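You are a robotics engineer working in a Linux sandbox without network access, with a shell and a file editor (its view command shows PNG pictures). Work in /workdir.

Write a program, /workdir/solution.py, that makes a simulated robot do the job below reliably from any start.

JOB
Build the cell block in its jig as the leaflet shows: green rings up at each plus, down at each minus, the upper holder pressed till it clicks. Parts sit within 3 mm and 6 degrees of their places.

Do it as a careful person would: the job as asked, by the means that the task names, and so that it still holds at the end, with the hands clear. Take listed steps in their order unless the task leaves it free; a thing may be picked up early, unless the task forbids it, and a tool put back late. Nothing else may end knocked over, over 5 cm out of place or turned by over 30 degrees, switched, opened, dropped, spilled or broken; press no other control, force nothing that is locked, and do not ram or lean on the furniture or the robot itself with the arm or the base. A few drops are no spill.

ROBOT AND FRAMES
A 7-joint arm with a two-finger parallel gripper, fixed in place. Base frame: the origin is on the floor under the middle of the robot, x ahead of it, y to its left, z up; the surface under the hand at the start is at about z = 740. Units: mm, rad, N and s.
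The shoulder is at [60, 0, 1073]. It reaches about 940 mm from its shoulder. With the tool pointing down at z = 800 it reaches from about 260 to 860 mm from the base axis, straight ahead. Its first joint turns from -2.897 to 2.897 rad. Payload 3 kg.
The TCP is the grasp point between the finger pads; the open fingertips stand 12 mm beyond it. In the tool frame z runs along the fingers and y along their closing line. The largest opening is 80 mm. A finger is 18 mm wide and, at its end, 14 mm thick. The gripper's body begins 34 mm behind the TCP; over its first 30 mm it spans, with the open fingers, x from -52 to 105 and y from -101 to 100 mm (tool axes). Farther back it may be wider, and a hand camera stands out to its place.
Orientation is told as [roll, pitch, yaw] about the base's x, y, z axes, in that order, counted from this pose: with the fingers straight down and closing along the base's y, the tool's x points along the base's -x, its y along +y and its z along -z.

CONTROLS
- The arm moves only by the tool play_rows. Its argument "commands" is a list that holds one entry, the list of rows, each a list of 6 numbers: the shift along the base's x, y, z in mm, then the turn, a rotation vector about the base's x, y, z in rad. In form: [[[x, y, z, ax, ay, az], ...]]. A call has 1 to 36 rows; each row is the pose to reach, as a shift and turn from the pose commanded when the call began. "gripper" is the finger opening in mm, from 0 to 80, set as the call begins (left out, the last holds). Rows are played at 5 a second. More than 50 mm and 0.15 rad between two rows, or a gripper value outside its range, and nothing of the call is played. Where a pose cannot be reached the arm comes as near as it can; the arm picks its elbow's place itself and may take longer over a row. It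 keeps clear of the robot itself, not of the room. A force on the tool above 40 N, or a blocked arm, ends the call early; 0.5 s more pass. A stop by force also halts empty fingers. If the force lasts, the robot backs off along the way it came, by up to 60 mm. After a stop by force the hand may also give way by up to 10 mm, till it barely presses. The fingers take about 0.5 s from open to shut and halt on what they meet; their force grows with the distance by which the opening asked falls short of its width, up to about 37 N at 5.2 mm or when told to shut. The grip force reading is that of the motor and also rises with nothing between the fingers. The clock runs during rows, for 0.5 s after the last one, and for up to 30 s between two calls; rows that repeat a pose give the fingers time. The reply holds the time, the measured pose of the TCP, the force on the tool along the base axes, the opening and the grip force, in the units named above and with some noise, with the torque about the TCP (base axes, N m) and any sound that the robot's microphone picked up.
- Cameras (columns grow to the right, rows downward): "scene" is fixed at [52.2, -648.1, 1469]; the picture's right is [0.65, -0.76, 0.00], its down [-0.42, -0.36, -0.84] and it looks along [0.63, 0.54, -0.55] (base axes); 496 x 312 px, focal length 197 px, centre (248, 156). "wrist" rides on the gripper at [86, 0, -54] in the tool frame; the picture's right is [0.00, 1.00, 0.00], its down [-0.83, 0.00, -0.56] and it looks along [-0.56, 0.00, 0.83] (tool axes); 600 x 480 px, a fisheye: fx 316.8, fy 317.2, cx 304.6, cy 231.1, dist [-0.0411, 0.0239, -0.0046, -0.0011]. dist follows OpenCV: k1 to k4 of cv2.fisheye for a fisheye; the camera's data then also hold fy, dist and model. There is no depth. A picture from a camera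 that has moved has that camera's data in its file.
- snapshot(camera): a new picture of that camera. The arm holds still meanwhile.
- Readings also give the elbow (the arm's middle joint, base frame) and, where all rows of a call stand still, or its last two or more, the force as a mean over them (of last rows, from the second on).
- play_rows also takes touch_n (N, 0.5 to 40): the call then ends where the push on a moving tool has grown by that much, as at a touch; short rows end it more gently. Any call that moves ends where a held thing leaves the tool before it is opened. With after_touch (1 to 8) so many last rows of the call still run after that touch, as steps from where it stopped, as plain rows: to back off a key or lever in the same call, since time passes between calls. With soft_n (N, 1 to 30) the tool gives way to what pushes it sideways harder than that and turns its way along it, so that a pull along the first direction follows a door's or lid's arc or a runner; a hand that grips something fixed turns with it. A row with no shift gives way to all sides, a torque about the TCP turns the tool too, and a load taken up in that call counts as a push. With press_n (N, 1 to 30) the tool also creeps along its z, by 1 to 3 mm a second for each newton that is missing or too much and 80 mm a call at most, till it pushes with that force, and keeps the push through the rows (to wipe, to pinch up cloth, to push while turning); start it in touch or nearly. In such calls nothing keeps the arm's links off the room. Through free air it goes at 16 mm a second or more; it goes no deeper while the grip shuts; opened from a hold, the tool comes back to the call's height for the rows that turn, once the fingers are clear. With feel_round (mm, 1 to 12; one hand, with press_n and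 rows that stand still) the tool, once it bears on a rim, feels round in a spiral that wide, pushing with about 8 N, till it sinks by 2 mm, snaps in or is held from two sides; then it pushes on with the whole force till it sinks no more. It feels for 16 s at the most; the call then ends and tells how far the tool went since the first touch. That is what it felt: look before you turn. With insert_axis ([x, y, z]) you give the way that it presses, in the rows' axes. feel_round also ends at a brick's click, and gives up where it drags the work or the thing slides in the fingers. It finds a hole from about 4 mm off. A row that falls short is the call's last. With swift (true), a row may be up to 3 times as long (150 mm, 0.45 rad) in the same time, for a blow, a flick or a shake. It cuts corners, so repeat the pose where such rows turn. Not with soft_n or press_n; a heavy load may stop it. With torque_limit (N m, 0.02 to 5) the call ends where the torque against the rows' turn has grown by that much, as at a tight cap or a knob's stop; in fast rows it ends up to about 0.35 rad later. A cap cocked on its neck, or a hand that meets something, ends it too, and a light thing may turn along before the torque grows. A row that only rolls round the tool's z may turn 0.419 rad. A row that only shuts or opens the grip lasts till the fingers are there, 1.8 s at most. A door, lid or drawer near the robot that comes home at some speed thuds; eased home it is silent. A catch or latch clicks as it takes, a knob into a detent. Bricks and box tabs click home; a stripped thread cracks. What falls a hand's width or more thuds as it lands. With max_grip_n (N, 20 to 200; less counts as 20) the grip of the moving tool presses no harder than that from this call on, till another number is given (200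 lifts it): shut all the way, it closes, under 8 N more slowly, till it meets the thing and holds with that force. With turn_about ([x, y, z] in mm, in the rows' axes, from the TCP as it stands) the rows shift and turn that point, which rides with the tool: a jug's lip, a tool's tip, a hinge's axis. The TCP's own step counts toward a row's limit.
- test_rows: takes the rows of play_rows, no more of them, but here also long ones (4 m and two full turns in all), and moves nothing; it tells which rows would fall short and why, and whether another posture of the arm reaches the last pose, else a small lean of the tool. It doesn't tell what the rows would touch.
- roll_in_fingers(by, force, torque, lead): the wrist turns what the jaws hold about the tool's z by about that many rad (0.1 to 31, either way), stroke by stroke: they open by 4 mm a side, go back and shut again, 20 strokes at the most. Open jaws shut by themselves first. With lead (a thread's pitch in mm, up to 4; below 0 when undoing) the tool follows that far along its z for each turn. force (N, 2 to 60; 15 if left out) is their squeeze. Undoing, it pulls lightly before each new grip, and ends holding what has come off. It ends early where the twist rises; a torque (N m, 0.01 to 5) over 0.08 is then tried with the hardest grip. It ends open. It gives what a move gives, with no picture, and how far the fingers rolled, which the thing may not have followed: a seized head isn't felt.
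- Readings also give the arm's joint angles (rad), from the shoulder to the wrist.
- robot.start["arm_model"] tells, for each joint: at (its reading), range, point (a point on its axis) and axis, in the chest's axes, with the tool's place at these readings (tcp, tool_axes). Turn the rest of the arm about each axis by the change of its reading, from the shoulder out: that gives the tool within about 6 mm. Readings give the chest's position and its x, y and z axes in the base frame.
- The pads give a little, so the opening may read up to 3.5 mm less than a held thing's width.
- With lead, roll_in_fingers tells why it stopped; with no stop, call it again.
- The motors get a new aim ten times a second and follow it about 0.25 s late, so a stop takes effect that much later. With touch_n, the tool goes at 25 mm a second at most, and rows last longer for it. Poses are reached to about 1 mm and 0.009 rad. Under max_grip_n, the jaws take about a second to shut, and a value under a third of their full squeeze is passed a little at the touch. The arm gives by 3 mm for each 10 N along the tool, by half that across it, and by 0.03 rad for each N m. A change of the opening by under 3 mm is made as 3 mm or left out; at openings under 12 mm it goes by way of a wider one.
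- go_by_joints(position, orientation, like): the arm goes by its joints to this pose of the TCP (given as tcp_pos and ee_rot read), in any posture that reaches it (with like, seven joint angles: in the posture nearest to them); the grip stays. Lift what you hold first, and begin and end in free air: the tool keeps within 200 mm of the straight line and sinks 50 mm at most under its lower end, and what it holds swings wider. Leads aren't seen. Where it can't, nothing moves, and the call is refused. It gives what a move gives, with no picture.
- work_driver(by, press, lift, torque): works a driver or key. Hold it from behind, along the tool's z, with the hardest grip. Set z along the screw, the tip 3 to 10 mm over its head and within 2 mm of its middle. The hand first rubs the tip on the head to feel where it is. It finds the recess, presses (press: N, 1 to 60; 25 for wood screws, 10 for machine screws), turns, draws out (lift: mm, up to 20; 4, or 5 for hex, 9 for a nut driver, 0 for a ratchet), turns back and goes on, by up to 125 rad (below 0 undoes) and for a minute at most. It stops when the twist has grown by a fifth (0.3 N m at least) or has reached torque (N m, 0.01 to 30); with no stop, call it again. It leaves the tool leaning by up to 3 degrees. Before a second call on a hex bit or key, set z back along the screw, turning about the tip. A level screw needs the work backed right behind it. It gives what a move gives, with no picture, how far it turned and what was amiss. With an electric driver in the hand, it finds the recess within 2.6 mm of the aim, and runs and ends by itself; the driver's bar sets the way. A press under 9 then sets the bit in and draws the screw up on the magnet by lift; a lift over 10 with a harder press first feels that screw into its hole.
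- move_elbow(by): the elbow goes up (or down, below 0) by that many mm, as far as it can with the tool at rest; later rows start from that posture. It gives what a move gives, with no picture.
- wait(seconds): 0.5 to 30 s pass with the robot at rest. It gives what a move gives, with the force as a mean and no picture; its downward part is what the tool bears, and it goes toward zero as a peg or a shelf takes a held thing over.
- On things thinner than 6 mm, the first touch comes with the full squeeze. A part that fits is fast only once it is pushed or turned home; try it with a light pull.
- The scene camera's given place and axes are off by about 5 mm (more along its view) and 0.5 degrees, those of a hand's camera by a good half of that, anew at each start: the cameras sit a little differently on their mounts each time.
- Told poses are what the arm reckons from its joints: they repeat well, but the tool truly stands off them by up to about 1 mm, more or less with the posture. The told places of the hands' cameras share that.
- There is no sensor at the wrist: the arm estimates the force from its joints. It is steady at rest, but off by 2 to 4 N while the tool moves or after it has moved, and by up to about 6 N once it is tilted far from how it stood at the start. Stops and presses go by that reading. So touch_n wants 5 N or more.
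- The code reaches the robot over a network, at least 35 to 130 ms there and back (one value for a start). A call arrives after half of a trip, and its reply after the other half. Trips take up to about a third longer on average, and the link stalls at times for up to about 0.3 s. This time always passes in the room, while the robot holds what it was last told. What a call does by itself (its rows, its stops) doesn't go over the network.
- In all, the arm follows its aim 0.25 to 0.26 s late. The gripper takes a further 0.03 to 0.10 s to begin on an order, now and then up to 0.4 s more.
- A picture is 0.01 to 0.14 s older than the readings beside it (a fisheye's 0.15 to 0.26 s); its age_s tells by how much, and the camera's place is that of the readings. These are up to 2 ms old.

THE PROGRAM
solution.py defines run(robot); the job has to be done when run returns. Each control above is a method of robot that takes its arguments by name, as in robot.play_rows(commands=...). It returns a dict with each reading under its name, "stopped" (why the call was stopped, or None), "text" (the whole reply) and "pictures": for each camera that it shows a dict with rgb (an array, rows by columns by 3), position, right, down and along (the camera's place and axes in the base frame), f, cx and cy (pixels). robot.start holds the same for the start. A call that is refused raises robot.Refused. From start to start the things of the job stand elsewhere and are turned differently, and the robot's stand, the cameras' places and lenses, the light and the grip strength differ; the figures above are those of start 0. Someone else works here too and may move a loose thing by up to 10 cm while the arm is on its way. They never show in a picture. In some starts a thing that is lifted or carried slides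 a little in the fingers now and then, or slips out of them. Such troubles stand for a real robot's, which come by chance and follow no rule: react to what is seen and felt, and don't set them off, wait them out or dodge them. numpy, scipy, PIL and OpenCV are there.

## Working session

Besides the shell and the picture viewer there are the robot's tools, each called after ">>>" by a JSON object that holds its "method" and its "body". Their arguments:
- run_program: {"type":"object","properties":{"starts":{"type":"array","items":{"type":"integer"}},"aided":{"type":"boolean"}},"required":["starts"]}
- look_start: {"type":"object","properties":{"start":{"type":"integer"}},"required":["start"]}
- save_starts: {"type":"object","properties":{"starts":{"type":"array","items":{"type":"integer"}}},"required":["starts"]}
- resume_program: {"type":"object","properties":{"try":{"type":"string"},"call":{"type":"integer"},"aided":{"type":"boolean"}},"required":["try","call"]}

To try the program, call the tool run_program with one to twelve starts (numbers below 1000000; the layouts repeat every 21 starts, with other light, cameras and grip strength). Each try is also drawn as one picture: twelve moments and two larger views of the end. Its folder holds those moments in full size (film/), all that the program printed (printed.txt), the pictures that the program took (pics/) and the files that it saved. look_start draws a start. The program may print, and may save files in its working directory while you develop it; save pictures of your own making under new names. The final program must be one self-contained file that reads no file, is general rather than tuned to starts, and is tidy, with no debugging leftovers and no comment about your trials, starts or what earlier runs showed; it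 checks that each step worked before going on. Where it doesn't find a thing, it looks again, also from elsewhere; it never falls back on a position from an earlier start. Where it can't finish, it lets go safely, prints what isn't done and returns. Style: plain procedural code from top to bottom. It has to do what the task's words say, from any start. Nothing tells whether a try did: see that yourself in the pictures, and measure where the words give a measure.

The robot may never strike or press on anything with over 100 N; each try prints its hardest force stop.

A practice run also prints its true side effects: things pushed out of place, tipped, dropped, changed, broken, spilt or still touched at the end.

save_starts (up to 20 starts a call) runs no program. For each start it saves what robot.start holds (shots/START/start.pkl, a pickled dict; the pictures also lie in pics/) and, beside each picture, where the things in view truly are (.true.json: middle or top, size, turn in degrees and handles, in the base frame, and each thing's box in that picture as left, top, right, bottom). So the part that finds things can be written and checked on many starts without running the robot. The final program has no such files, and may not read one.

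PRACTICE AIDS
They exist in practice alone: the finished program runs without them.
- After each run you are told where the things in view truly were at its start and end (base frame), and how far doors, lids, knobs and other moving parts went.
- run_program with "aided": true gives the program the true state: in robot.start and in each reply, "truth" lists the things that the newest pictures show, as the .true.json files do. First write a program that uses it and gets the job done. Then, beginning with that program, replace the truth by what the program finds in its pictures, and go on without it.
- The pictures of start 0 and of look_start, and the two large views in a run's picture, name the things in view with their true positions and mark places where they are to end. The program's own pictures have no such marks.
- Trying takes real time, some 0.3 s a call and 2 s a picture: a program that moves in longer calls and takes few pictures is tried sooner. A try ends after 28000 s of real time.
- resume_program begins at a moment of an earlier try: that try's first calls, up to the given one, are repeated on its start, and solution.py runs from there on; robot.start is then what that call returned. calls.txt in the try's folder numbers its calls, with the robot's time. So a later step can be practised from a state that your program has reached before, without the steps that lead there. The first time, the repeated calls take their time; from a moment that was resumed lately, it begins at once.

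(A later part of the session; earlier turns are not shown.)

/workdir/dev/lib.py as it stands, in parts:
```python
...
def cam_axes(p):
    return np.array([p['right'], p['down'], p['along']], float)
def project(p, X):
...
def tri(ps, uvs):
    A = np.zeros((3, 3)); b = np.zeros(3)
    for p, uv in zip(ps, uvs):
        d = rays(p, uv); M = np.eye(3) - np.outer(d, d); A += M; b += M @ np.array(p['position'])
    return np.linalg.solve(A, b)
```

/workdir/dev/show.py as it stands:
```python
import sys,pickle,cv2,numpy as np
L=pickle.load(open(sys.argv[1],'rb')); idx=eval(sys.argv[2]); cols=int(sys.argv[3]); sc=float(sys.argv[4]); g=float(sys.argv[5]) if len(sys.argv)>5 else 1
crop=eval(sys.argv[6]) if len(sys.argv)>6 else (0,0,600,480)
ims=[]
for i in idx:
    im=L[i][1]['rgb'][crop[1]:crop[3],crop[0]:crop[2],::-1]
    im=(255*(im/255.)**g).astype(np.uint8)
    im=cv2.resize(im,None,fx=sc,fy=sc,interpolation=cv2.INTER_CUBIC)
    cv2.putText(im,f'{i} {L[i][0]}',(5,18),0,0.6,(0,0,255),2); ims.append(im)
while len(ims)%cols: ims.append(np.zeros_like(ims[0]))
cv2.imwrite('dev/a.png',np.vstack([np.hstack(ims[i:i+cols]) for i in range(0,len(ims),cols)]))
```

View /workdir/dev/a.png

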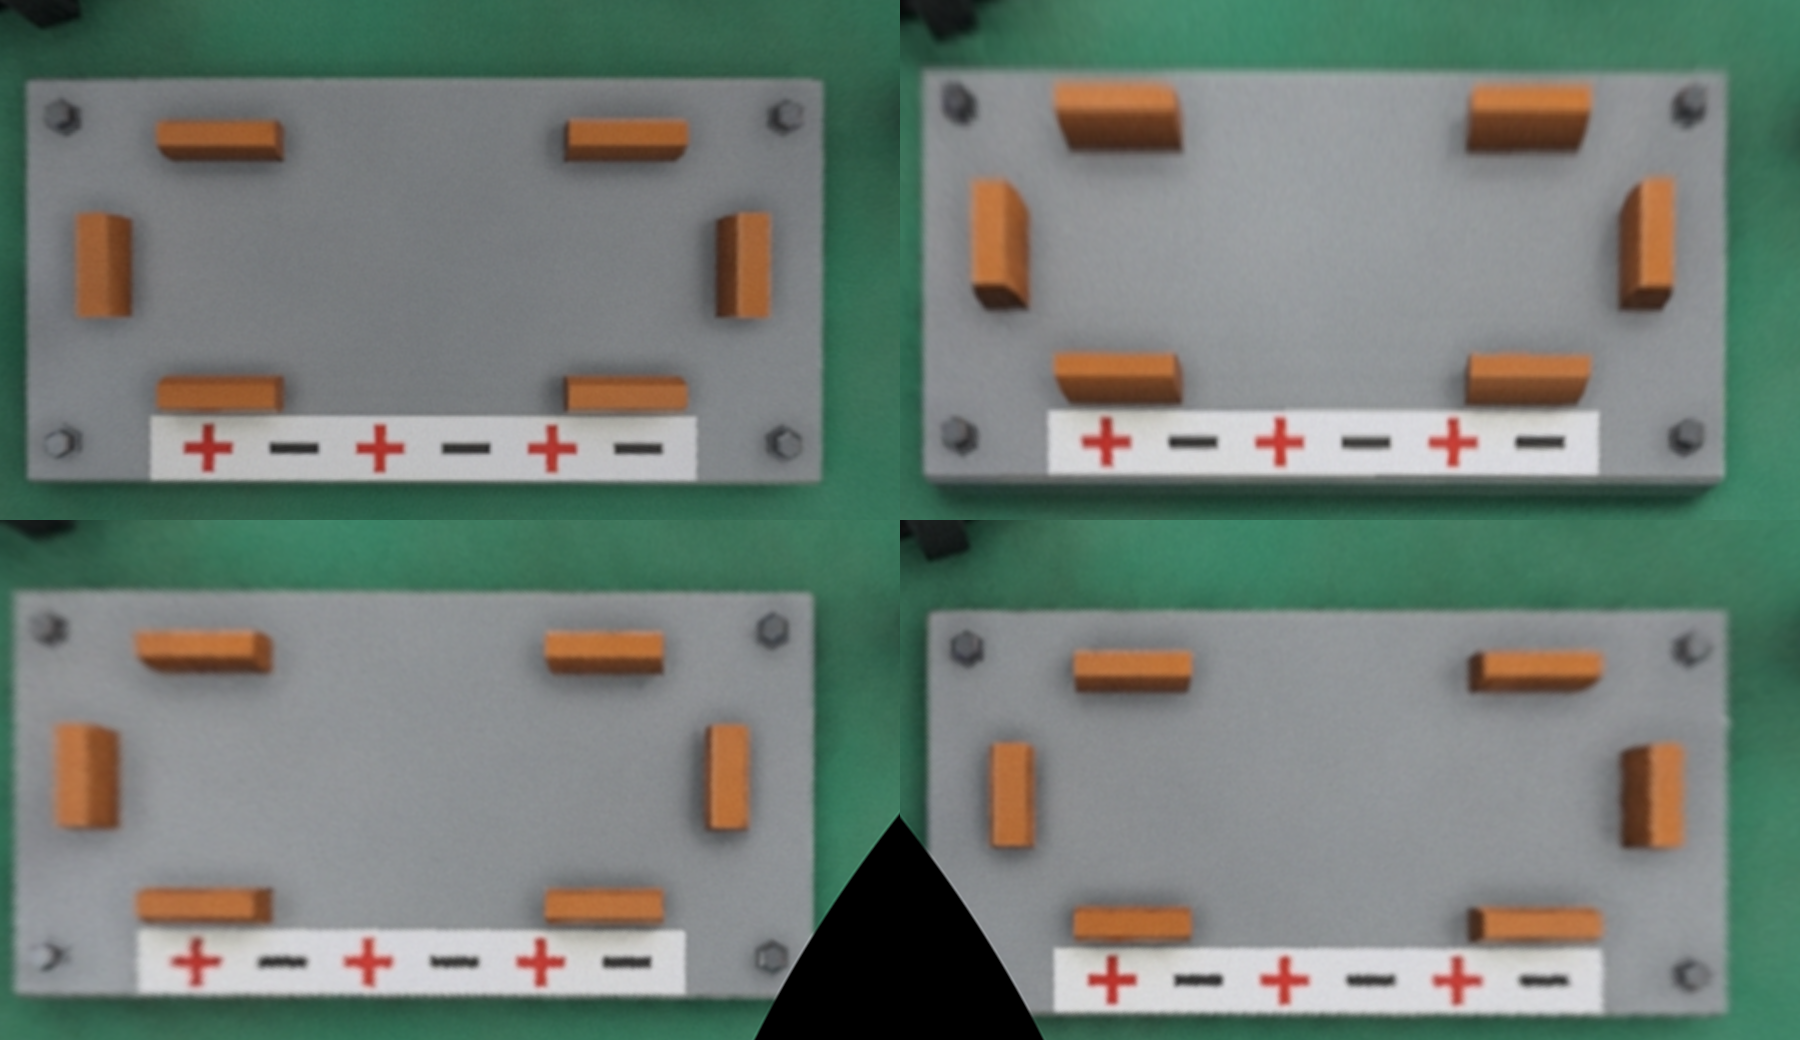

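```bash
cd /workdir; cat > dev/fit.py <<'EOF'
from lib import *
from scipy.optimize import least_squares
from scipy.ndimage import gaussian_filter1d
def corrected(p, c):
    """camera p shifted by c[:3] (own axes, mm) and turned by c[3:6] (deg)"""
    A = cam_axes(p); U,_,V=np.linalg.svd(A); A=U@V
    B = Rot.from_rotvec(np.radians(c[3:6])).as_matrix().T @ A
    q = dict(p); q['position'] = np.array(p['position']) + np.array(c[:3]) @ A
    q['right'], q['down'], q['along'] = B
    return q
def seg(a, b, n, trim=0.08):
    a, b = np.array(a, float), np.array(b, float); t = np.linspace(trim, 1 - trim, n)[:, None]
    return a + (b - a) * t, np.tile((b - a) / np.linalg.norm(b - a), (n, 1))
def rect(x0, x1, y0, y1, z, nx, ny, trim=0.12):
    c = [(x0, y0, z), (x1, y0, z), (x1, y1, z), (x0, y1, z)]
    s = [seg(c[i], c[(i + 1) % 4], (nx, ny)[i % 2], trim) for i in range(4) if (nx, ny)[i % 2]]
    return np.vstack([a for a, b in s]), np.vstack([b for a, b in s])
def circ(x, y, z, r, n):
    a = (np.arange(n) + .5) * 2 * np.pi / n
    return np.stack([x + r * np.cos(a), y + r * np.sin(a), z + 0 * a], 1), np.stack([-np.sin(a), np.cos(a), 0 * a], 1)
def place(P, pose):
    c, s = np.cos(np.radians(pose[3])), np.sin(np.radians(pose[3]))
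    return P @ np.array([[c, s, 0], [-s, c, 0], [0, 0, 1]]) + pose[:3]
def profiles(p, uv, nr, reach):
    s = np.arange(-reach - 2, reach + 2.01, .25); tg = np.stack([-nr[:, 1], nr[:, 0]], 1); out = 0
    im = p['rgb'].astype(np.float32)
    for k in (-1, 0, 1):
        m = (uv[:, None] + s[None, :, None] * nr[:, None] + k * tg[:, None]).astype(np.float32)
        out = out + cv2.remap(im, m[..., 0], m[..., 1], cv2.INTER_CUBIC) / 3
    return s, out
def measure(p, P, T, W, reach, ridge=None):
    """W: colour weights; the weighted signal falls from the left of the tangent (inside) to its right. zeros = any"""
    uv = project(p, P); tg = project(p, P + .1 * T) - uv; tg /= np.linalg.norm(tg, axis=1, keepdims=True)
    nr = np.stack([-tg[:, 1], tg[:, 0]], 1)
    s, pr = profiles(p, uv, nr, reach)
    g = gaussian_filter1d(pr, 2.5, axis=1, order=1) * 4
    resp = np.where(np.abs(W).sum(1)[:, None] > 0, -(g * W[:, None]).sum(2), np.linalg.norm(g, axis=2))
    if ridge is not None:
        resp = np.where(ridge[:, None], -(gaussian_filter1d(pr, 4, axis=1, order=2) * 16 * W[:, None]).sum(2), resp)
    k = np.argmax(resp[:, 8:-8], 1) + 8; i = np.arange(len(k)); a, b, c = resp[i, k - 1], resp[i, k], resp[i, k + 1]
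    off = s[k] + .25 * .5 * (a - c) / np.minimum(a - 2 * b + c, -1e-6)
    ok = (b >= a) & (b >= c) & (b > 1) & (uv[:, 0] > 5) & (uv[:, 0] < 595) & (uv[:, 1] > 5) & (uv[:, 1] < 475) & ((uv[:, 1] < 310) | (abs(uv[:, 0] - 300) < 95) & (uv[:, 1] < 430))
    return uv + off[:, None] * nr, nr, ok, b
def fitall(pics, model, par, free, reaches=(6, 3, 2, 1.5), cal=None, verbose=True):
    par = dict(par)
    def cams(q): return [corrected(p, [q.get(f'c{i}', 0) for i in range(6)] if cal is None else cal) for p in pics]
    for reach in reaches:
        M = []
        for p in cams(par):
            P, T, W, rd, vis = model(par, p['position']); m = measure(p, P, T, W, reach, rd); M.append((m[0], m[1], m[2] & vis))
        def res(x):
            q = dict(par); q.update(zip(free, x))
            return np.concatenate([((project(p, model(q, p['position'])[0]) - m[0]) * m[1]).sum(1)[m[2]] for p, m in zip(cams(q), M)])
        r = least_squares(res, [par[k] for k in free], loss='cauchy', f_scale=reach / 5, diff_step=None)
        par.update(zip(free, r.x))
    if verbose: print('n', len(r.fun), 'mad', np.median(abs(r.fun)).round(3), {k: round(float(par[k]), 2) for k in free})
    return par
def overlay(p, P, sc=3, g=.6, pad=15, vis=None):
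    uv = project(p, P); x0, y0 = np.maximum(uv.min(0) - pad, 0).astype(int); x1, y1 = np.minimum(uv.max(0) + pad, [600, 480]).astype(int)
    im = (255 * (p['rgb'][y0:y1, x0:x1, ::-1] / 255.) ** g).astype(np.uint8)
    im = cv2.resize(im, None, fx=sc, fy=sc, interpolation=cv2.INTER_CUBIC)
    for k, (u, v) in enumerate(uv):
        if vis is None or vis[k]: cv2.circle(im, (int(((u - x0 + .5) * sc - .5) * 16), int(((v - y0 + .5) * sc - .5) * 16)), 16, (0, 0, 255), -1, cv2.LINE_AA, 4)
    return im
def tile(ims, cols, path='dev/a.png'):
    h = max(i.shape[0] for i in ims); w = max(i.shape[1] for i in ims)
    ims = [np.pad(i, ((0, h - i.shape[0]), (0, w - i.shape[1]), (0, 0))) for i in ims]
    while len(ims) % cols: ims.append(np.zeros_like(ims[0]))
    cv2.imwrite(path, np.vstack([np.hstack(ims[i:i + cols]) for i in range(0, len(ims), cols)]))
def join(parts, pose):
    P = np.vstack([a[0][0] for a in parts]); T = np.vstack([a[0][1] for a in parts])
    W = np.vstack([np.tile(np.array(a[1], float), (len(a[0][0]), 1)) for a in parts])
    rd = np.concatenate([np.full(len(a[0][0]), len(a) > 3 and a[3]) for a in parts])
    vis = np.concatenate([np.broadcast_to(a[2] if len(a) > 2 else True, len(a[0][0])) for a in parts])
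    return place(P, pose), place(T, [0, 0, 0, pose[3]]), W, rd, vis
def local(cam, pose):
    return place(np.array(cam) - pose[:3], [0, 0, 0, -pose[3]])
def facing(e, c):
    """the wall under a counter-clockwise edge faces the camera"""
    P, T = e; n = np.stack([T[:, 1], -T[:, 0]], 1); d = c - P
    return (d[:, :2] * n).sum(1) / np.linalg.norm(d, axis=1)
EOF
cat > dev/m_jig.py <<'EOF'
import sys; sys.path.insert(0,'dev')
from fit import *
L=pickle.load(open('dev/v5.pkl','rb')); pics=[p for t,p in L if t=='jig']
def jig(q,cam):
    pose=np.array([q['x'],q['y'],q['z'],q['yaw']]); c=local(cam,pose); parts=[]
    e=rect(-q['hl'],q['hl'],q['v0'],q['v1'],0,16,10); f=facing(e,c)
    parts.append((e,(1,0,0),f<0))
    e=rect(-q['hl'],q['hl'],q['v0'],q['v1'],-q['t'],16,10); f=facing(e,c)
    parts.append((e,(1,-1,0),f>0.3))
    for s in (-1,1): parts.append((seg((s*q['sl'],-52-6*s,0),(s*q['sl'],-52+6*s,0),4),(1,1,1)))
    parts.append((seg((25,q['s1'],0),(-25,q['s1'],0),8),(1,1,1)))
    for i in range(6):
        u=(i-2.5)*q['pitch']+q['mu']; v=q['mv']; a=q['ma']; b=q['mb']
        if i%2: parts.append((rect(u-a,u+a,v-b,v+b,0,4,1,.3 ),(0,-1,-1), np.array([1,1,1,1,0,1,1,1,1,0],bool)))
        else:
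            for k in (-1,1):
                parts.append((rect(u+k*4.5-1,u+k*4.5+1,v-b,v+b,0,1,0,.5),(0,-1,-1)))
                parts.append((rect(u-b,u+b,v+k*4.5-1,v+k*4.5+1,0,0,1,.5),(0,-1,-1)))
    O=(1,0,-1)
    bl=[(-q['b1'],-q['b0'],q['bi'],q['bo']),(q['b0'],q['b1'],q['bi'],q['bo']),(-q['b1'],-q['b0'],-q['bo'],-q['bi']),(q['b0'],q['b1'],-q['bo'],-q['bi']),(q['ei'],q['eo'],-q['ew'],q['ew']),(-q['eo'],-q['ei'],-q['ew'],q['ew'])]
    for k,b in enumerate(bl):
        n=(5,2) if k<4 else (2,5)
        e=rect(*b,0,*n,.3); parts.append((e,O,facing(e,c)>0.15))
        b=list(b); ch=q['ch']
        if k<2: b[2]+=ch
        elif k<4: b[3]-=ch
        elif k==4: b[0]+=q['che']
        else: b[1]-=q['che']
        e=rect(*b,q['bh'],*n,.3); parts.append((e,O,facing(e,c)<-0.15))
    return join(parts,pose)
if __name__=='__main__':
    par=dict(x=603,y=147,z=748,yaw=-90,hl=113.7,v0=-62,v1=53,t=8,sl=78,s1=-43.5,pitch=24.5,mu=0,mv=-52.3,ma=7,mb=1.3,b0=41,b1=73,bi=31,bo=39,ei=84,eo=94,ew=14,bh=10,ch=1,che=1,**{f'c{i}':0 for i in range(6)})
    C=[f'c{i}' for i in range(6)]
    par=fitall(pics,jig,par,['x','y','yaw']+C,(12,8,5))
    par=fitall(pics,jig,par,[k for k in par if k not in('ma','mu')],(4,3,2,1.5))
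    pickle.dump(par,open('dev/jig.pkl','wb'))
    cal=[par[k] for k in C]
    for p in pics: fitall([p],jig,par,['x','y','z','yaw'],(2,1.5),cal=cal)
    ims=[]
    for i in (2,8):
        p=corrected(pics[i],cal); m=jig(par,p['position']); ims.append(overlay(p,m[0],3.5,1,vis=m[4]))
    tile(ims,1)
EOF
python3 dev/m_jig.py
```

```text
n 1504 mad 0.436 {'x': 596.56, 'y': 150.28, 'yaw': -89.74, 'c0': 1.88, 'c1': -2.04, 'c2': -0.84, 'c3': 0.04, 'c4': 0.35, 'c5': -0.26}
n 1483 mad 0.151 {'x': 595.75, 'y': 150.3, 'z': 749.7, 'yaw': -89.55, 'hl': 113.35, 'v0': -60.74, 'v1': 53.93, 't': 3.71, 'sl': 77.71, 's1': -42.21, 'pitch': 24.47, 'mv': -51.38, 'mb': 1.44, 'b0': 39.89, 'b1': 72.07, 'bi': 30.83, 'bo': 39.11, 'ei': 83.43, 'eo': 94.28, 'ew': 12.67, 'bh': 7.61, 'ch': 1.13, 'che': -17.1, 'c0': 1.25, 'c1': -1.61, 'c2': -1.5, 'c3': 0.0, 'c4': 0.53, 'c5': -0.34}
n 170 mad 0.125 {'x': 595.71, 'y': 150.29, 'z': 749.79, 'yaw': -89.51}
n 168 mad 0.12 {'x': 595.79, 'y': 150.28, 'z': 749.87, 'yaw': -89.52}
n 188 mad 0.176 {'x': 595.92, 'y': 150.44, 'z': 749.52, 'yaw': -89.47}
n 159 mad 0.117 {'x': 595.76, 'y': 150.09, 'z': 749.66, 'yaw': -89.56}
n 159 mad 0.125 {'x': 596.02, 'y': 149.99, 'z': 750.38, 'yaw': -89.57}
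n 150 mad 0.106 {'x': 595.67, 'y': 150.14, 'z': 749.53, 'yaw': -89.52}
n 150 mad 0.147 {'x': 595.94, 'y': 150.38, 'z': 750.0, 'yaw': -89.54}
n 162 mad 0.136 {'x': 595.69, 'y': 150.21, 'z': 749.66, 'yaw': -89.64}
n 168 mad 0.097 {'x': 595.73, 'y': 150.37, 'z': 749.61, 'yaw': -89.56}
```

View /workdir/dev/a.png

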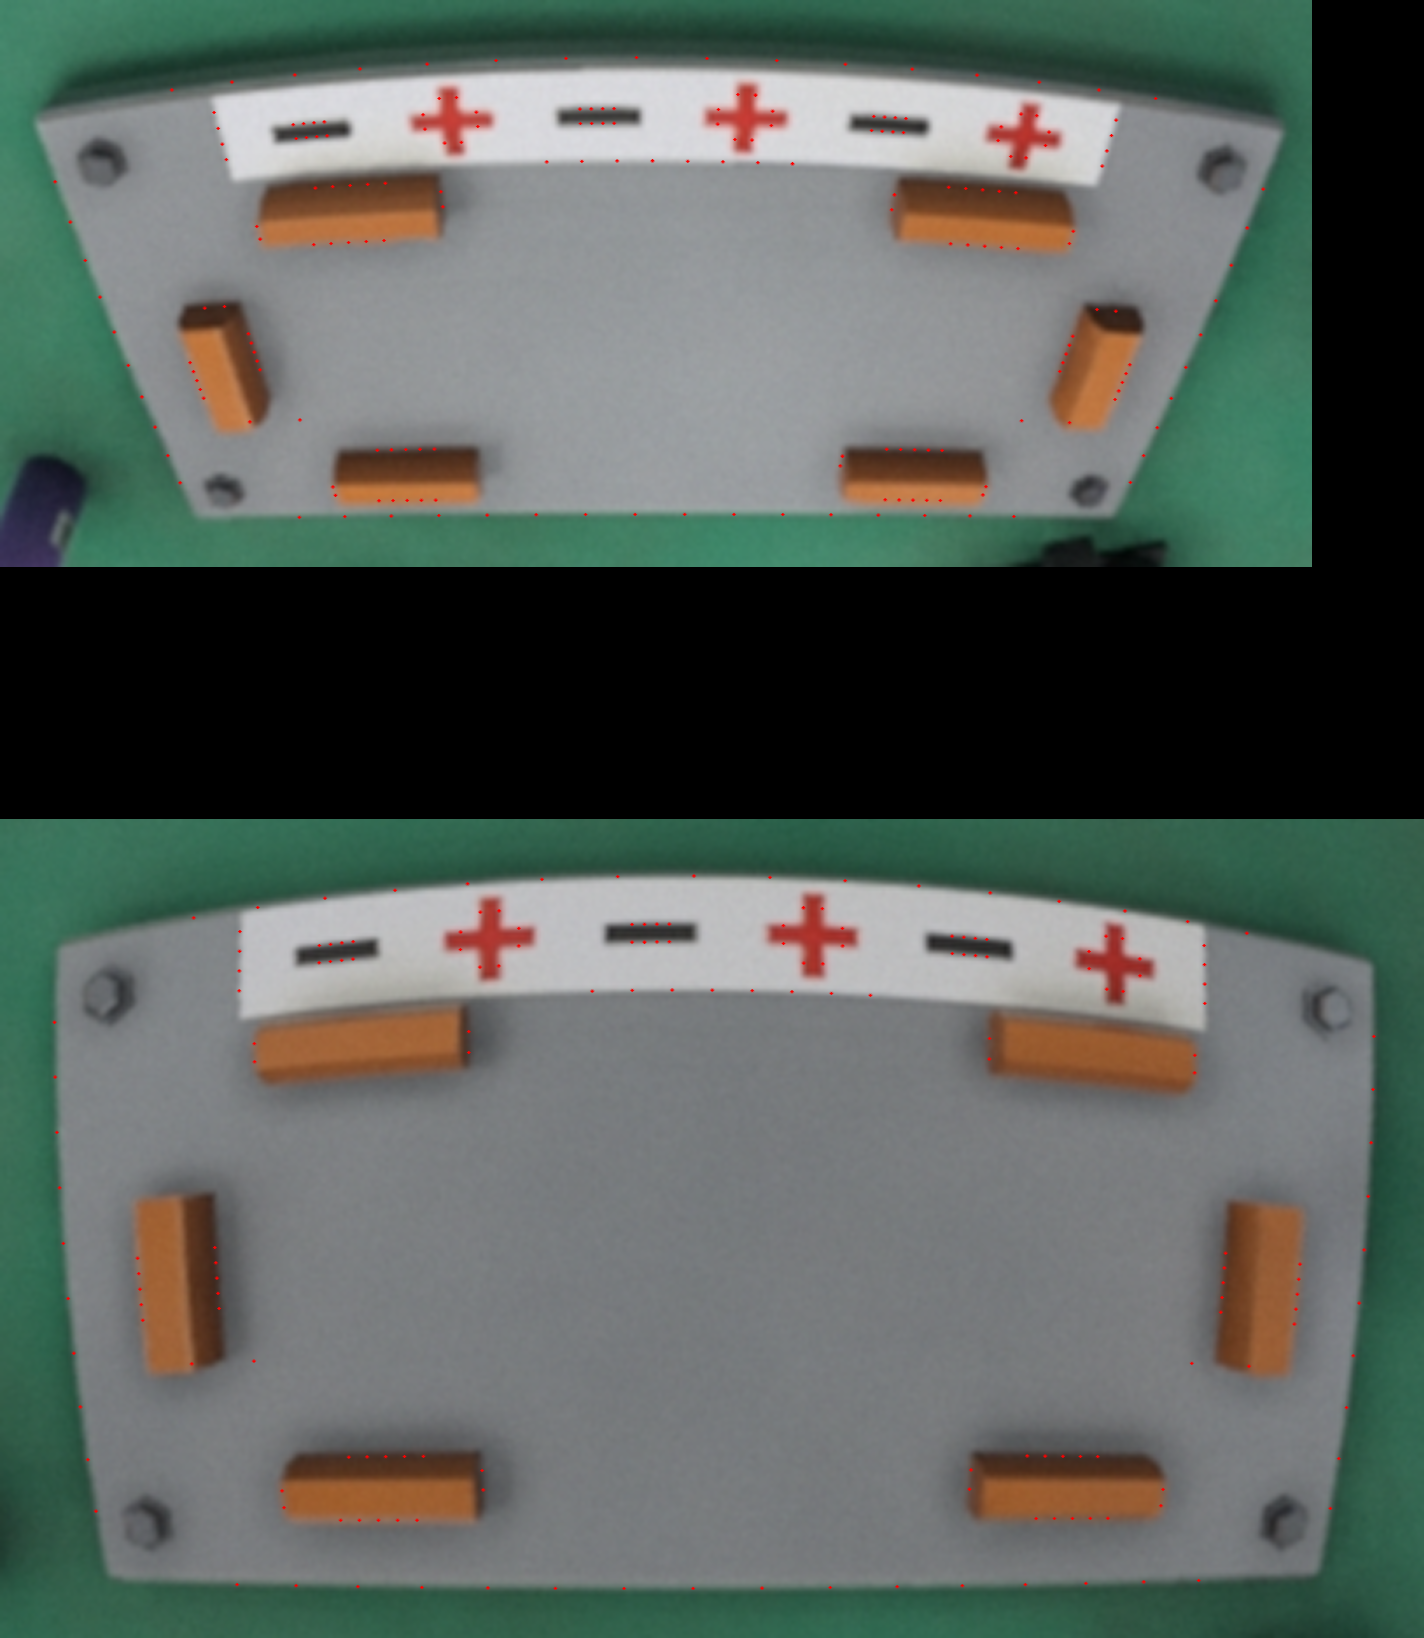

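```bash
cd /workdir; cat > dev/m_low.py <<'EOF'
import sys; sys.path.insert(0,'dev')
from fit import *
L=pickle.load(open('dev/v5.pkl','rb')); pics=[p for t,p in L if t=='low']
J=pickle.load(open('dev/jig.pkl','rb')); cal=[J[f'c{i}'] for i in range(6)]
def low(q,cam):
    pose=np.array([q['x'],q['y'],q['z'],q['yaw']]); c=local(cam,pose); parts=[]
    for i in range(6):
        for s in (-1,1):
            u,v=(i-2.5)*q['pitch'],s*q['row']
            e=circ(u,v,q['h'],q['r'],16); parts.append((e,(1,1,1),True,True))
            e=circ(u,v,q['ft'],q['rh'],16); P=e[0]; X=P+(c-P)*((q['h']-P[:,2])/(c[2]-P[:,2]))[:,None]
            parts.append((e,(-1,1,0),(np.hypot(X[:,0]-u,X[:,1]-v)<9)&(facing(e,c)>0)))
    e=rect(-q['hl'],q['hl'],-q['hw'],q['hw'],0,16,8); parts.append((e,(0,-1,0),facing(e,c)>.1))
    for s in (-1,1):
        a,b=sorted((s*q['p0'],s*q['p1']))
        e=rect(a,b,-q['pw'],q['pw'],q['ph'],2,3,.3); parts.append((e,(0,0,0),facing(e,c)<0))
        for k in (-1,1):
            for x in (a,b):
                e=seg((x,k*q['pw'],30),(x,k*q['pw'],56),5)
                f1=(c[0]-x)*(1 if x==b else -1)>0; f2=(c[1]-k*q['pw'])*k>0
                parts.append((e,(0,0,0),f1!=f2))
    return join(parts,pose)
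par=dict(x=749,y=282,z=740,yaw=16,pitch=24.5,row=17.5,h=14,r=11.7,ft=2,rh=7,hl=74,hw=30,p0=78,p1=83,pw=6,ph=73)
par=fitall(pics,low,par,['x','y','yaw','h','row','r'],(5,4,3),cal=cal)
par=fitall(pics,low,par,[k for k in par if k!='z'],(4,3,2,1.5),cal=cal)
ims=[]
for i in (3,4,6,1):
    p=corrected(pics[i],cal); m=low(par,p['position']); ims.append(overlay(p,m[0],2.4,.5,vis=m[4]))
tile(ims,2)
EOF
python3 dev/m_low.py
```

```text
n 2316 mad 0.459 {'x': 750.13, 'y': 282.64, 'yaw': 16.08, 'h': 15.22, 'row': 17.82, 'r': 12.03}
n 2278 mad 0.405 {'x': 750.12, 'y': 282.66, 'yaw': 16.09, 'pitch': 24.51, 'row': 17.81, 'h': 15.2, 'r': 12.0, 'ft': 1.73, 'rh': 7.31, 'hl': 73.93, 'hw': 30.2, 'p0': 77.36, 'p1': 82.27, 'pw': 6.75, 'ph': 70.98}
```

View /workdir/dev/a.png

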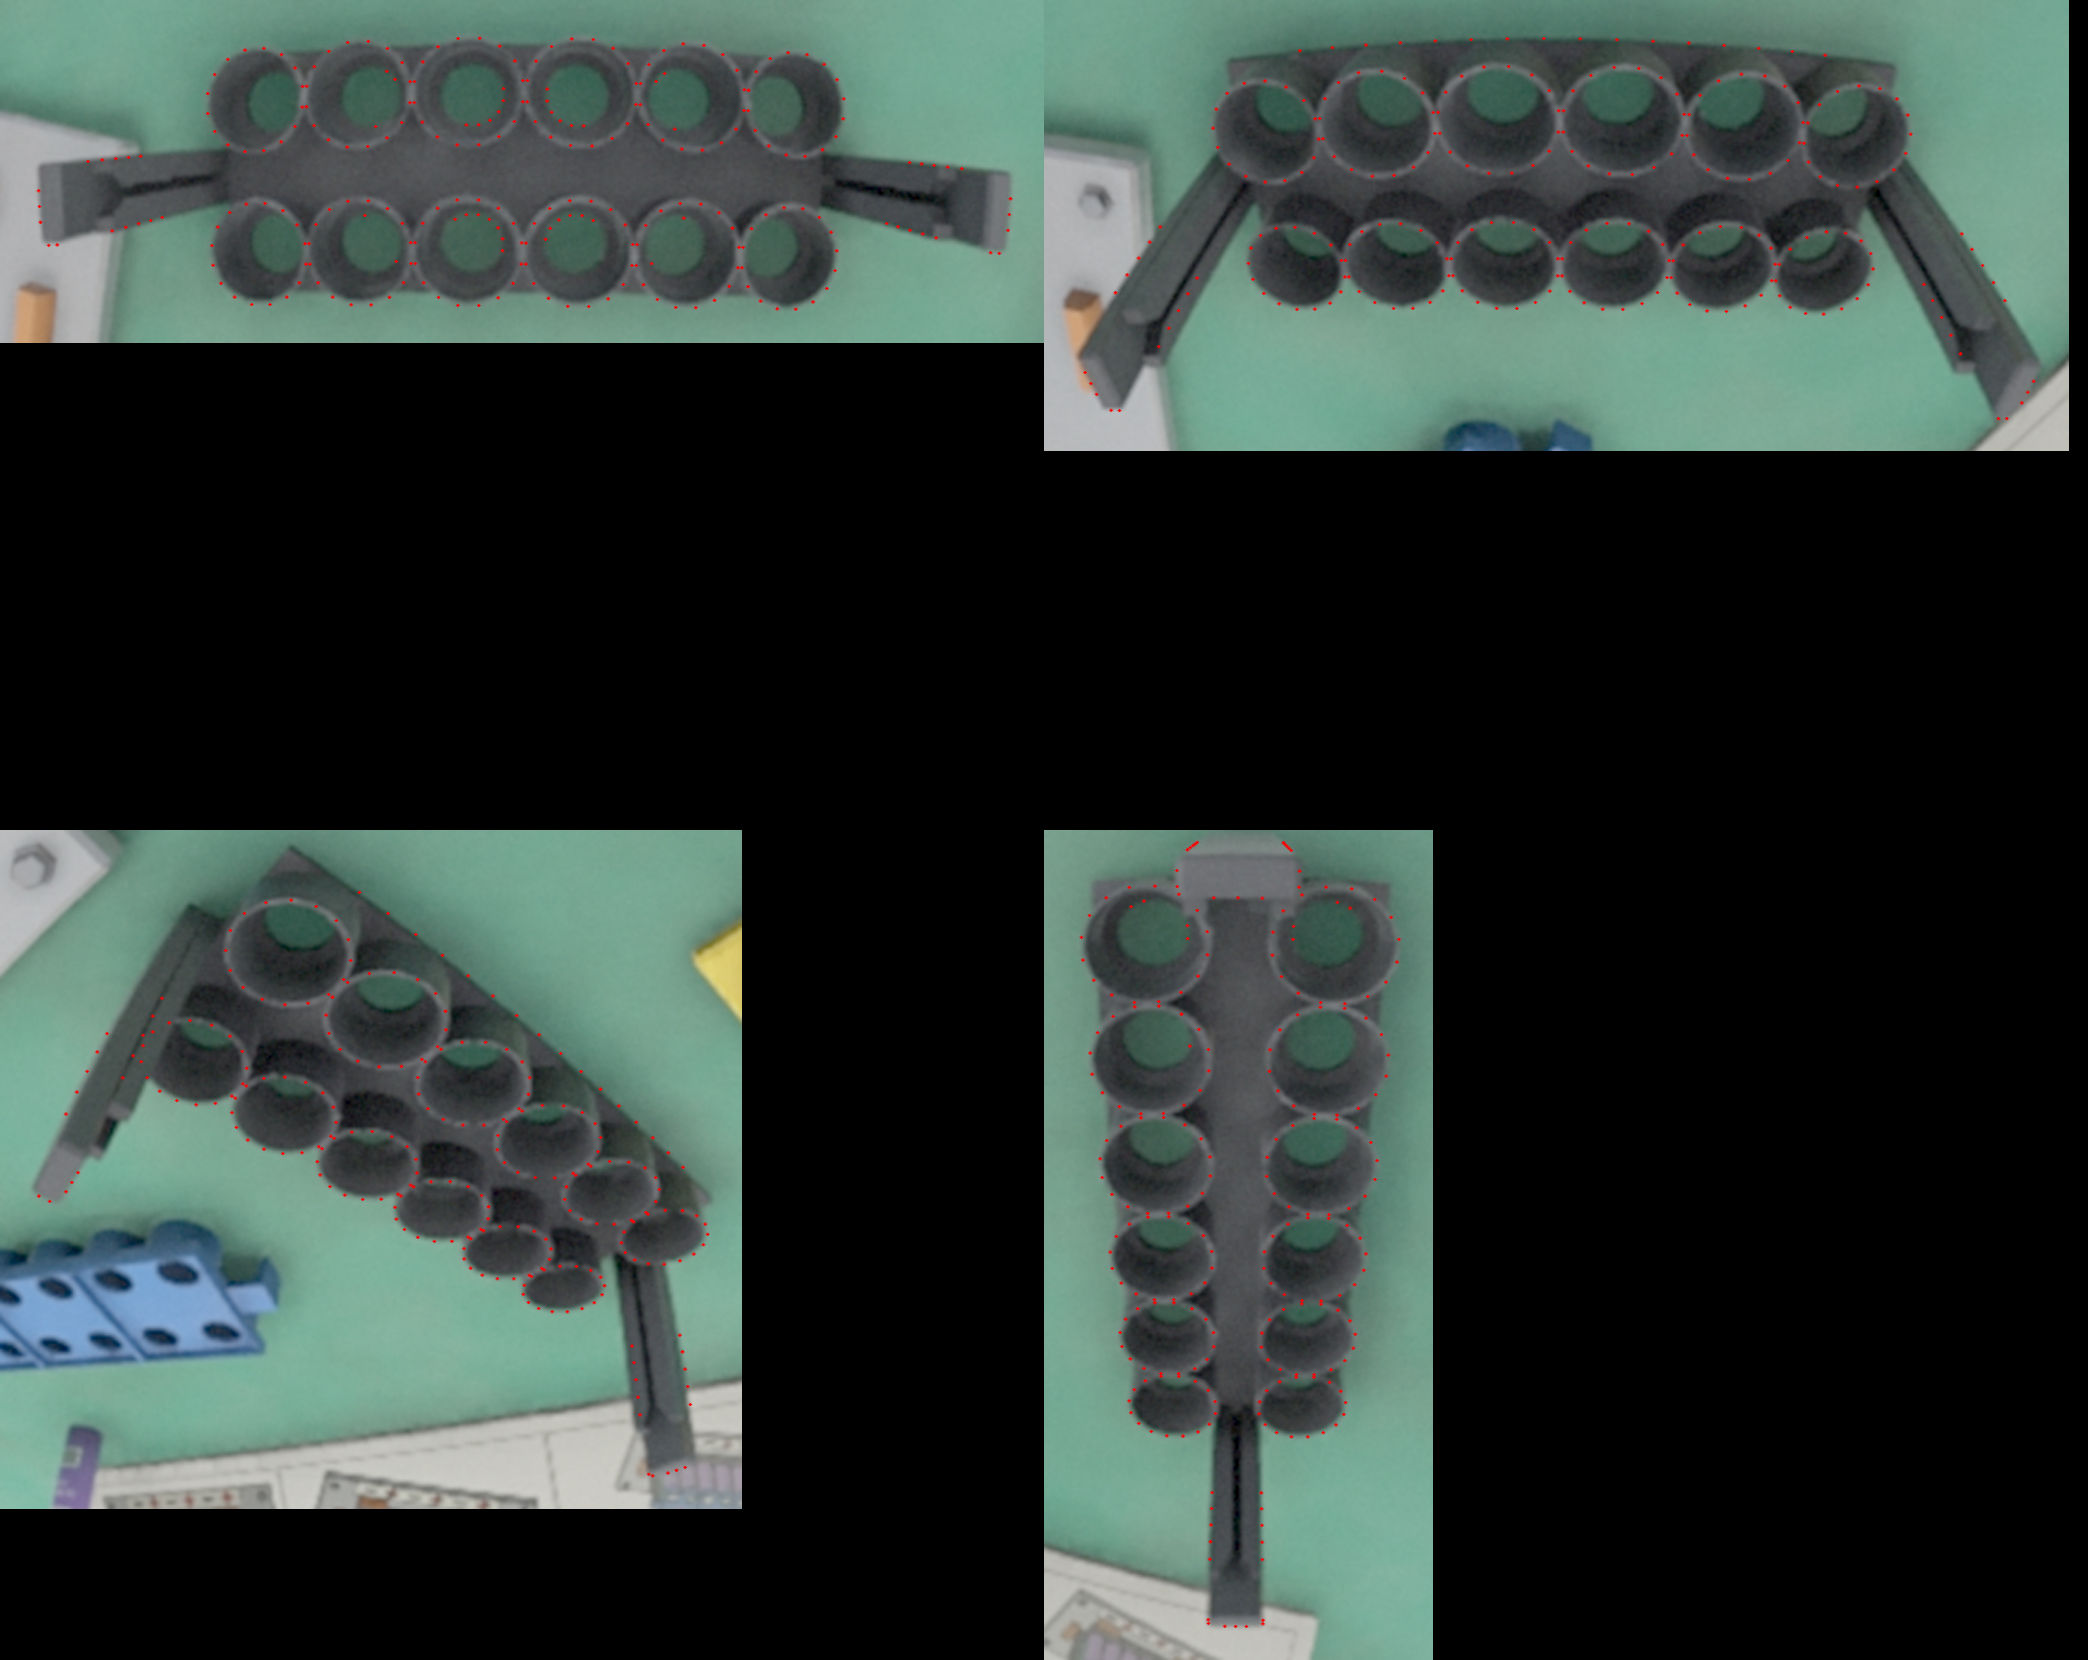

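```bash
cd /workdir; cat > dev/m_up.py <<'EOF'
import sys; sys.path.insert(0,'dev')
from fit import *
L=pickle.load(open('dev/v5.pkl','rb')); pics=[p for t,p in L if t=='up']
J=pickle.load(open('dev/jig.pkl','rb')); cal=[J[f'c{i}'] for i in range(6)]
def up(q,cam):
    pose=np.array([q['x'],q['y'],q['z'],q['yaw']]); c=local(cam,pose); parts=[]
    for i in range(6):
        for s in (-1,1):
            u,v=(i-2.5)*q['pitch'],s*q['row']
            e=circ(u,v,q['h'],q['r'],12); parts.append((e,(0,0,-1),facing(e,c)>-.1))
            e=circ(u,v,0,q['rc'],24); P=e[0]; X=P+(c-P)*((q['hr']-P[:,2])/(c[2]-P[:,2]))[:,None]
            parts.append((e,(0,-1,1),(facing(e,c)>.1)&((abs(X[:,0])>77)|(abs(X[:,1])>32))&(abs(P[:,1])>24)))
    e=rect(-q['hl'],q['hl'],-q['hw'],q['hw'],q['hr'],16,8); parts.append((e,(0,-1,1),(facing(e,c)<-.05)&(abs(e[0][:,1])>8)))
    for s in (-1,1):
        a,b=sorted((s*78,s*q['t1']))
        e=rect(a,b,-q['tw'],q['tw'],q['th'],2,3,.3); parts.append((e,(0,-1,1),(facing(e,c)<0)&(abs(e[0][:,0])>78.1)))
    return join(parts,pose)
cs=[corrected(p,cal) for p in pics]
# holes seen in views 20 and 21
h=lambda u,v:(110+u/1.2,20+v/1.2)
a=tri([cs[1],cs[2]],[h(105,118),h(550-456,140)]); b=tri([cs[1],cs[2]],[h(383,220),h(832-456,208)]); print(a,b)
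m=(a+b)/2; yaw=np.degrees(np.arctan2(*(b-a)[1::-1]))+np.degrees(np.arctan2(35,122.5))
par=dict(x=m[0],y=m[1],z=740,yaw=yaw,pitch=24.5,row=17.5,h=m[2]-740,r=6.5,rc=12,hl=74,hw=29,hr=m[2]-738,t1=87,tw=6,th=m[2]-741); print(par)
par=fitall(pics,up,par,['x','y','yaw','h','row','r'],(5,4,3),cal=cal)
par=fitall(pics,up,par,[k for k in par if k!='z'],(4,3,2,1.5),cal=cal)
ims=[]
for i in (1,2,5,6):
    p=corrected(pics[i],cal); m=up(par,p['position']); ims.append(overlay(p,m[0],2.4,.5,vis=m[4]))
tile(ims,2)
EOF
python3 dev/m_up.py
```

```text
[707.370144    67.84933646 751.52490907] [782.70332095 167.31912579 752.91859694]
{'x': np.float64(745.0367324746692), 'y': np.float64(117.58423112352423), 'z': 740, 'yaw': np.float64(68.8070265010495), 'pitch': 24.5, 'row': 17.5, 'h': np.float64(12.221753003651429), 'r': 6.5, 'rc': 12, 'hl': 74, 'hw': 29, 'hr': np.float64(14.221753003651429), 't1': 87, 'tw': 6, 'th': np.float64(11.221753003651429)}
n 957 mad 0.585 {'x': 746.31, 'y': 118.23, 'yaw': 68.69, 'h': 10.99, 'row': 17.62, 'r': 7.1}
n 904 mad 0.376 {'x': 746.26, 'y': 118.26, 'yaw': 68.66, 'pitch': 24.51, 'row': 17.6, 'h': 10.83, 'r': 7.1, 'rc': 12.08, 'hl': 73.17, 'hw': 29.59, 'hr': 14.11, 't1': 85.95, 'tw': 7.2, 'th': 11.23}
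```

View /workdir/dev/a.png

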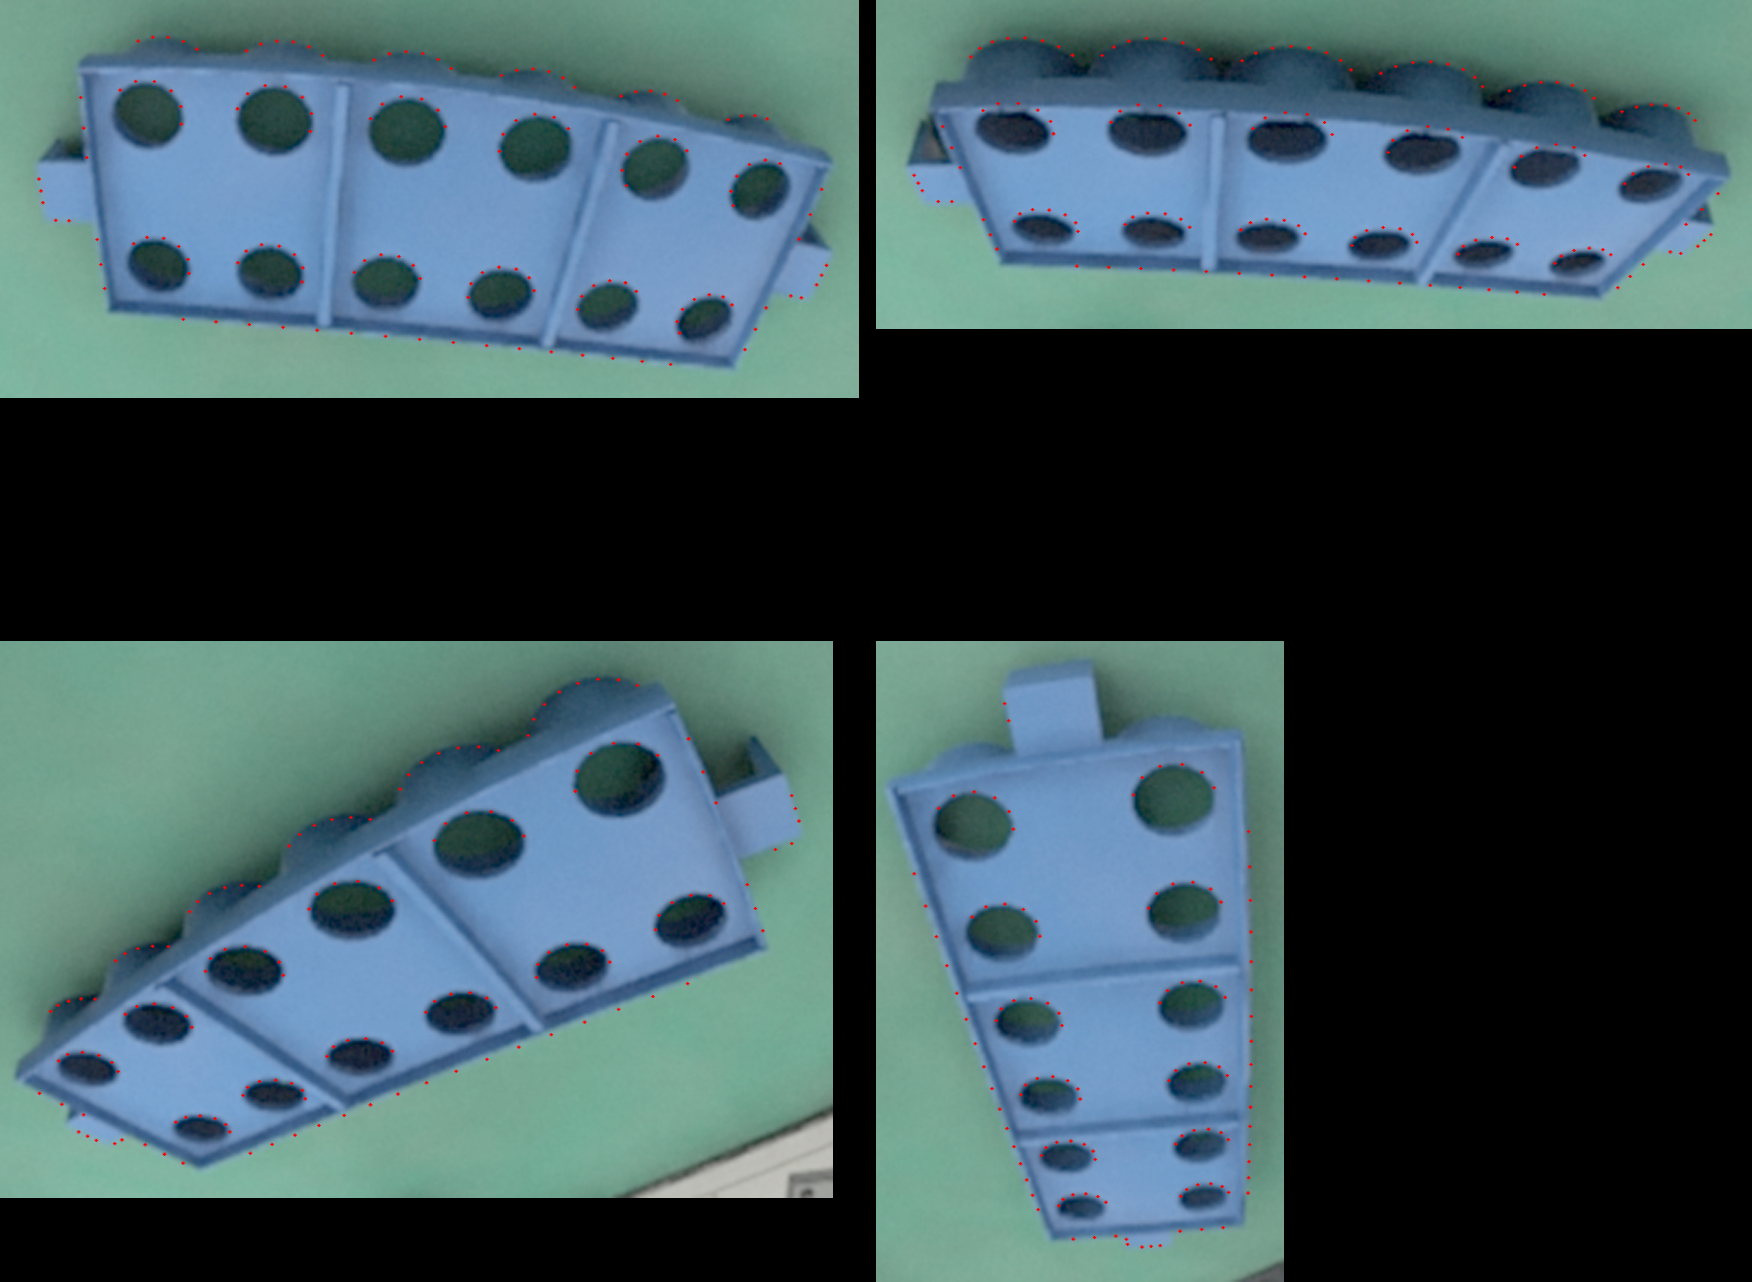

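```bash
cd /workdir; cat > dev/reach.py <<'EOF'
import sys; sys.path.insert(0,'dev')
from lib import *
SH=np.array([60,0,1073.])
def stretch(p,z):
    f=p-207*z-SH; a=f@z; return np.hypot(a,np.linalg.norm(f-a*z)-88)
T={}
for s in range(20):
    seen={}
    for c in ['scene','wrist']:
        for t in json.load(open(f'shots/{s}/pics/000_{c}.true.json'))['things']: seen[(t['name'],tuple(t['centre']))]=t
    T[s]=list(seen.values())
    b=[t for t in T[s] if 'board' in t['name']][0]; y=np.radians(b['yaw']); d=np.array([np.cos(y),np.sin(y),0]); c=np.array(b['centre'])
    if d@(c-SH)<0: d=-d
    out=[]
    for off in (0,30,60):
        out.append([int(stretch(np.array([c[0],c[1],812])-off*d,d*np.sin(np.radians(t))+[0,0,-np.cos(np.radians(t))])) for t in (0,15,30,45)])
    cs=sorted([(int(np.hypot(t['centre'][0]-60,t['centre'][1])),t['tilt'],int(t['centre'][2])) for t in T[s] if 'cell' in t['name']])[::-1]
    h=[t for t in T[s] if 'lower' in t['name']][0]
    print(s,out,cs[:3],len(cs),sum(c[1]==0 for c in cs),sum(c[2]==775 for c in cs),'low',int(np.hypot(h['centre'][0]-60,h['centre'][1])), 'ni',[int(np.hypot(t['centre'][0]-60,t['centre'][1])) for t in T[s] if 'nickel' in t['name']])
pickle.dump(T,open('dev/truth.pkl','wb'))
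EOF
python3 dev/reach.py; python3 dev/show.py dev/v5.pkl "[0,38]" 1 3 0.5 "(60,300,540,450)"
```

```text
0 [[798, 774, 755, 744], [783, 760, 743, 732], [768, 746, 731, 722]] [(848, 180, 781), (835, 0, 781), (825, 180, 781)] 12 6 4 low 744 ni [674, 514]
1 [[672, 633, 605, 588], [648, 610, 582, 565], [624, 586, 559, 543]] [(877, 0, 775), (801, 0, 775), (785, 180, 781)] 12 6 5 low 700 ni [480, 594]
2 [[817, 797, 783, 774], [805, 786, 773, 766], [793, 776, 764, 758]] [(877, 180, 781), (836, 0, 781), (815, 180, 781)] 12 6 4 low 744 ni [526, 465]
3 [[685, 649, 623, 607], [663, 628, 602, 587], [641, 607, 582, 568]] [(868, 0, 775), (830, 0, 775), (801, 180, 781)] 12 6 4 low 752 ni [736, 572]
4 [[765, 748, 737, 732], [755, 739, 729, 725], [745, 731, 723, 720]] [(883, 0, 775), (815, 0, 775), (805, 180, 781)] 12 6 4 low 731 ni [426, 640]
5 [[741, 696, 663, 646], [713, 668, 636, 619], [685, 641, 609, 592]] [(880, 180, 781), (838, 0, 781), (819, 180, 781)] 12 6 4 low 787 ni [727, 482]
6 [[696, 675, 660, 652], [683, 663, 650, 643], [670, 652, 640, 635]] [(824, 180, 781), (803, 0, 781), (785, 0, 775)] 12 6 4 low 803 ni [865, 852]
7 [[661, 662, 668, 679], [661, 664, 672, 684], [662, 668, 677, 691]] [(860, 180, 781), (836, 0, 781), (813, 180, 781)] 12 6 3 low 726 ni [559, 749]
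8 [[735, 715, 701, 694], [722, 704, 692, 686], [711, 694, 684, 679]] [(748, 0, 775), (739, 180, 781), (727, 180, 781)] 12 6 2 low 732 ni [819, 751]
9 [[772, 726, 693, 675], [743, 698, 665, 647], [715, 669, 637, 620]] [(830, 0, 775), (807, 0, 775), (754, 0, 775)] 12 6 4 low 700 ni [484, 581]
10 [[750, 714, 688, 671], [728, 693, 667, 651], [706, 672, 647, 631]] [(778, 180, 781), (761, 0, 781), (747, 180, 781)] 12 6 3 low 689 ni [518, 842]
11 [[812, 775, 747, 729], [789, 752, 725, 708], [766, 731, 704, 687]] [(868, 0, 775), (825, 180, 781), (787, 0, 781)] 12 6 4 low 730 ni [484, 516]
12 [[725, 711, 702, 699], [716, 703, 696, 694], [708, 697, 691, 691]] [(835, 0, 775), (806, 180, 781), (777, 0, 781)] 12 6 4 low 712 ni [521, 805]
13 [[685, 664, 649, 641], [672, 652, 639, 632], [659, 641, 630, 625]] [(847, 0, 775), (803, 180, 781), (796, 0, 775)] 12 5 4 low 719 ni [753, 583]
14 [[778, 738, 709, 691], [753, 714, 685, 668], [729, 691, 662, 645]] [(856, 180, 781), (822, 0, 781), (791, 180, 781)] 12 6 5 low 733 ni [400, 555]
15 [[706, 697, 693, 695], [700, 693, 691, 694], [695, 690, 690, 695]] [(864, 180, 781), (840, 0, 781), (818, 180, 781)] 12 6 5 low 747 ni [506, 603]
16 [[756, 717, 688, 671], [732, 694, 665, 648], [708, 671, 643, 626]] [(866, 0, 775), (800, 0, 775), (793, 180, 781)] 12 6 6 low 699 ni [713, 874]
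17 [[773, 751, 736, 727], [760, 739, 725, 717], [747, 728, 715, 709]] [(867, 180, 781), (841, 0, 781), (818, 180, 781)] 12 6 4 low 747 ni [711, 771]
18 [[776, 738, 709, 692], [752, 715, 687, 670], [729, 692, 665, 648]] [(868, 0, 775), (820, 180, 781), (820, 0, 775)] 12 6 4 low 755 ni [753, 664]
19 [[760, 732, 711, 698], [743, 715, 695, 683], [726, 700, 681, 670]] [(827, 0, 775), (825, 0, 775), (796, 180, 781)] 12 6 4 low 719 ni [802, 693]
```

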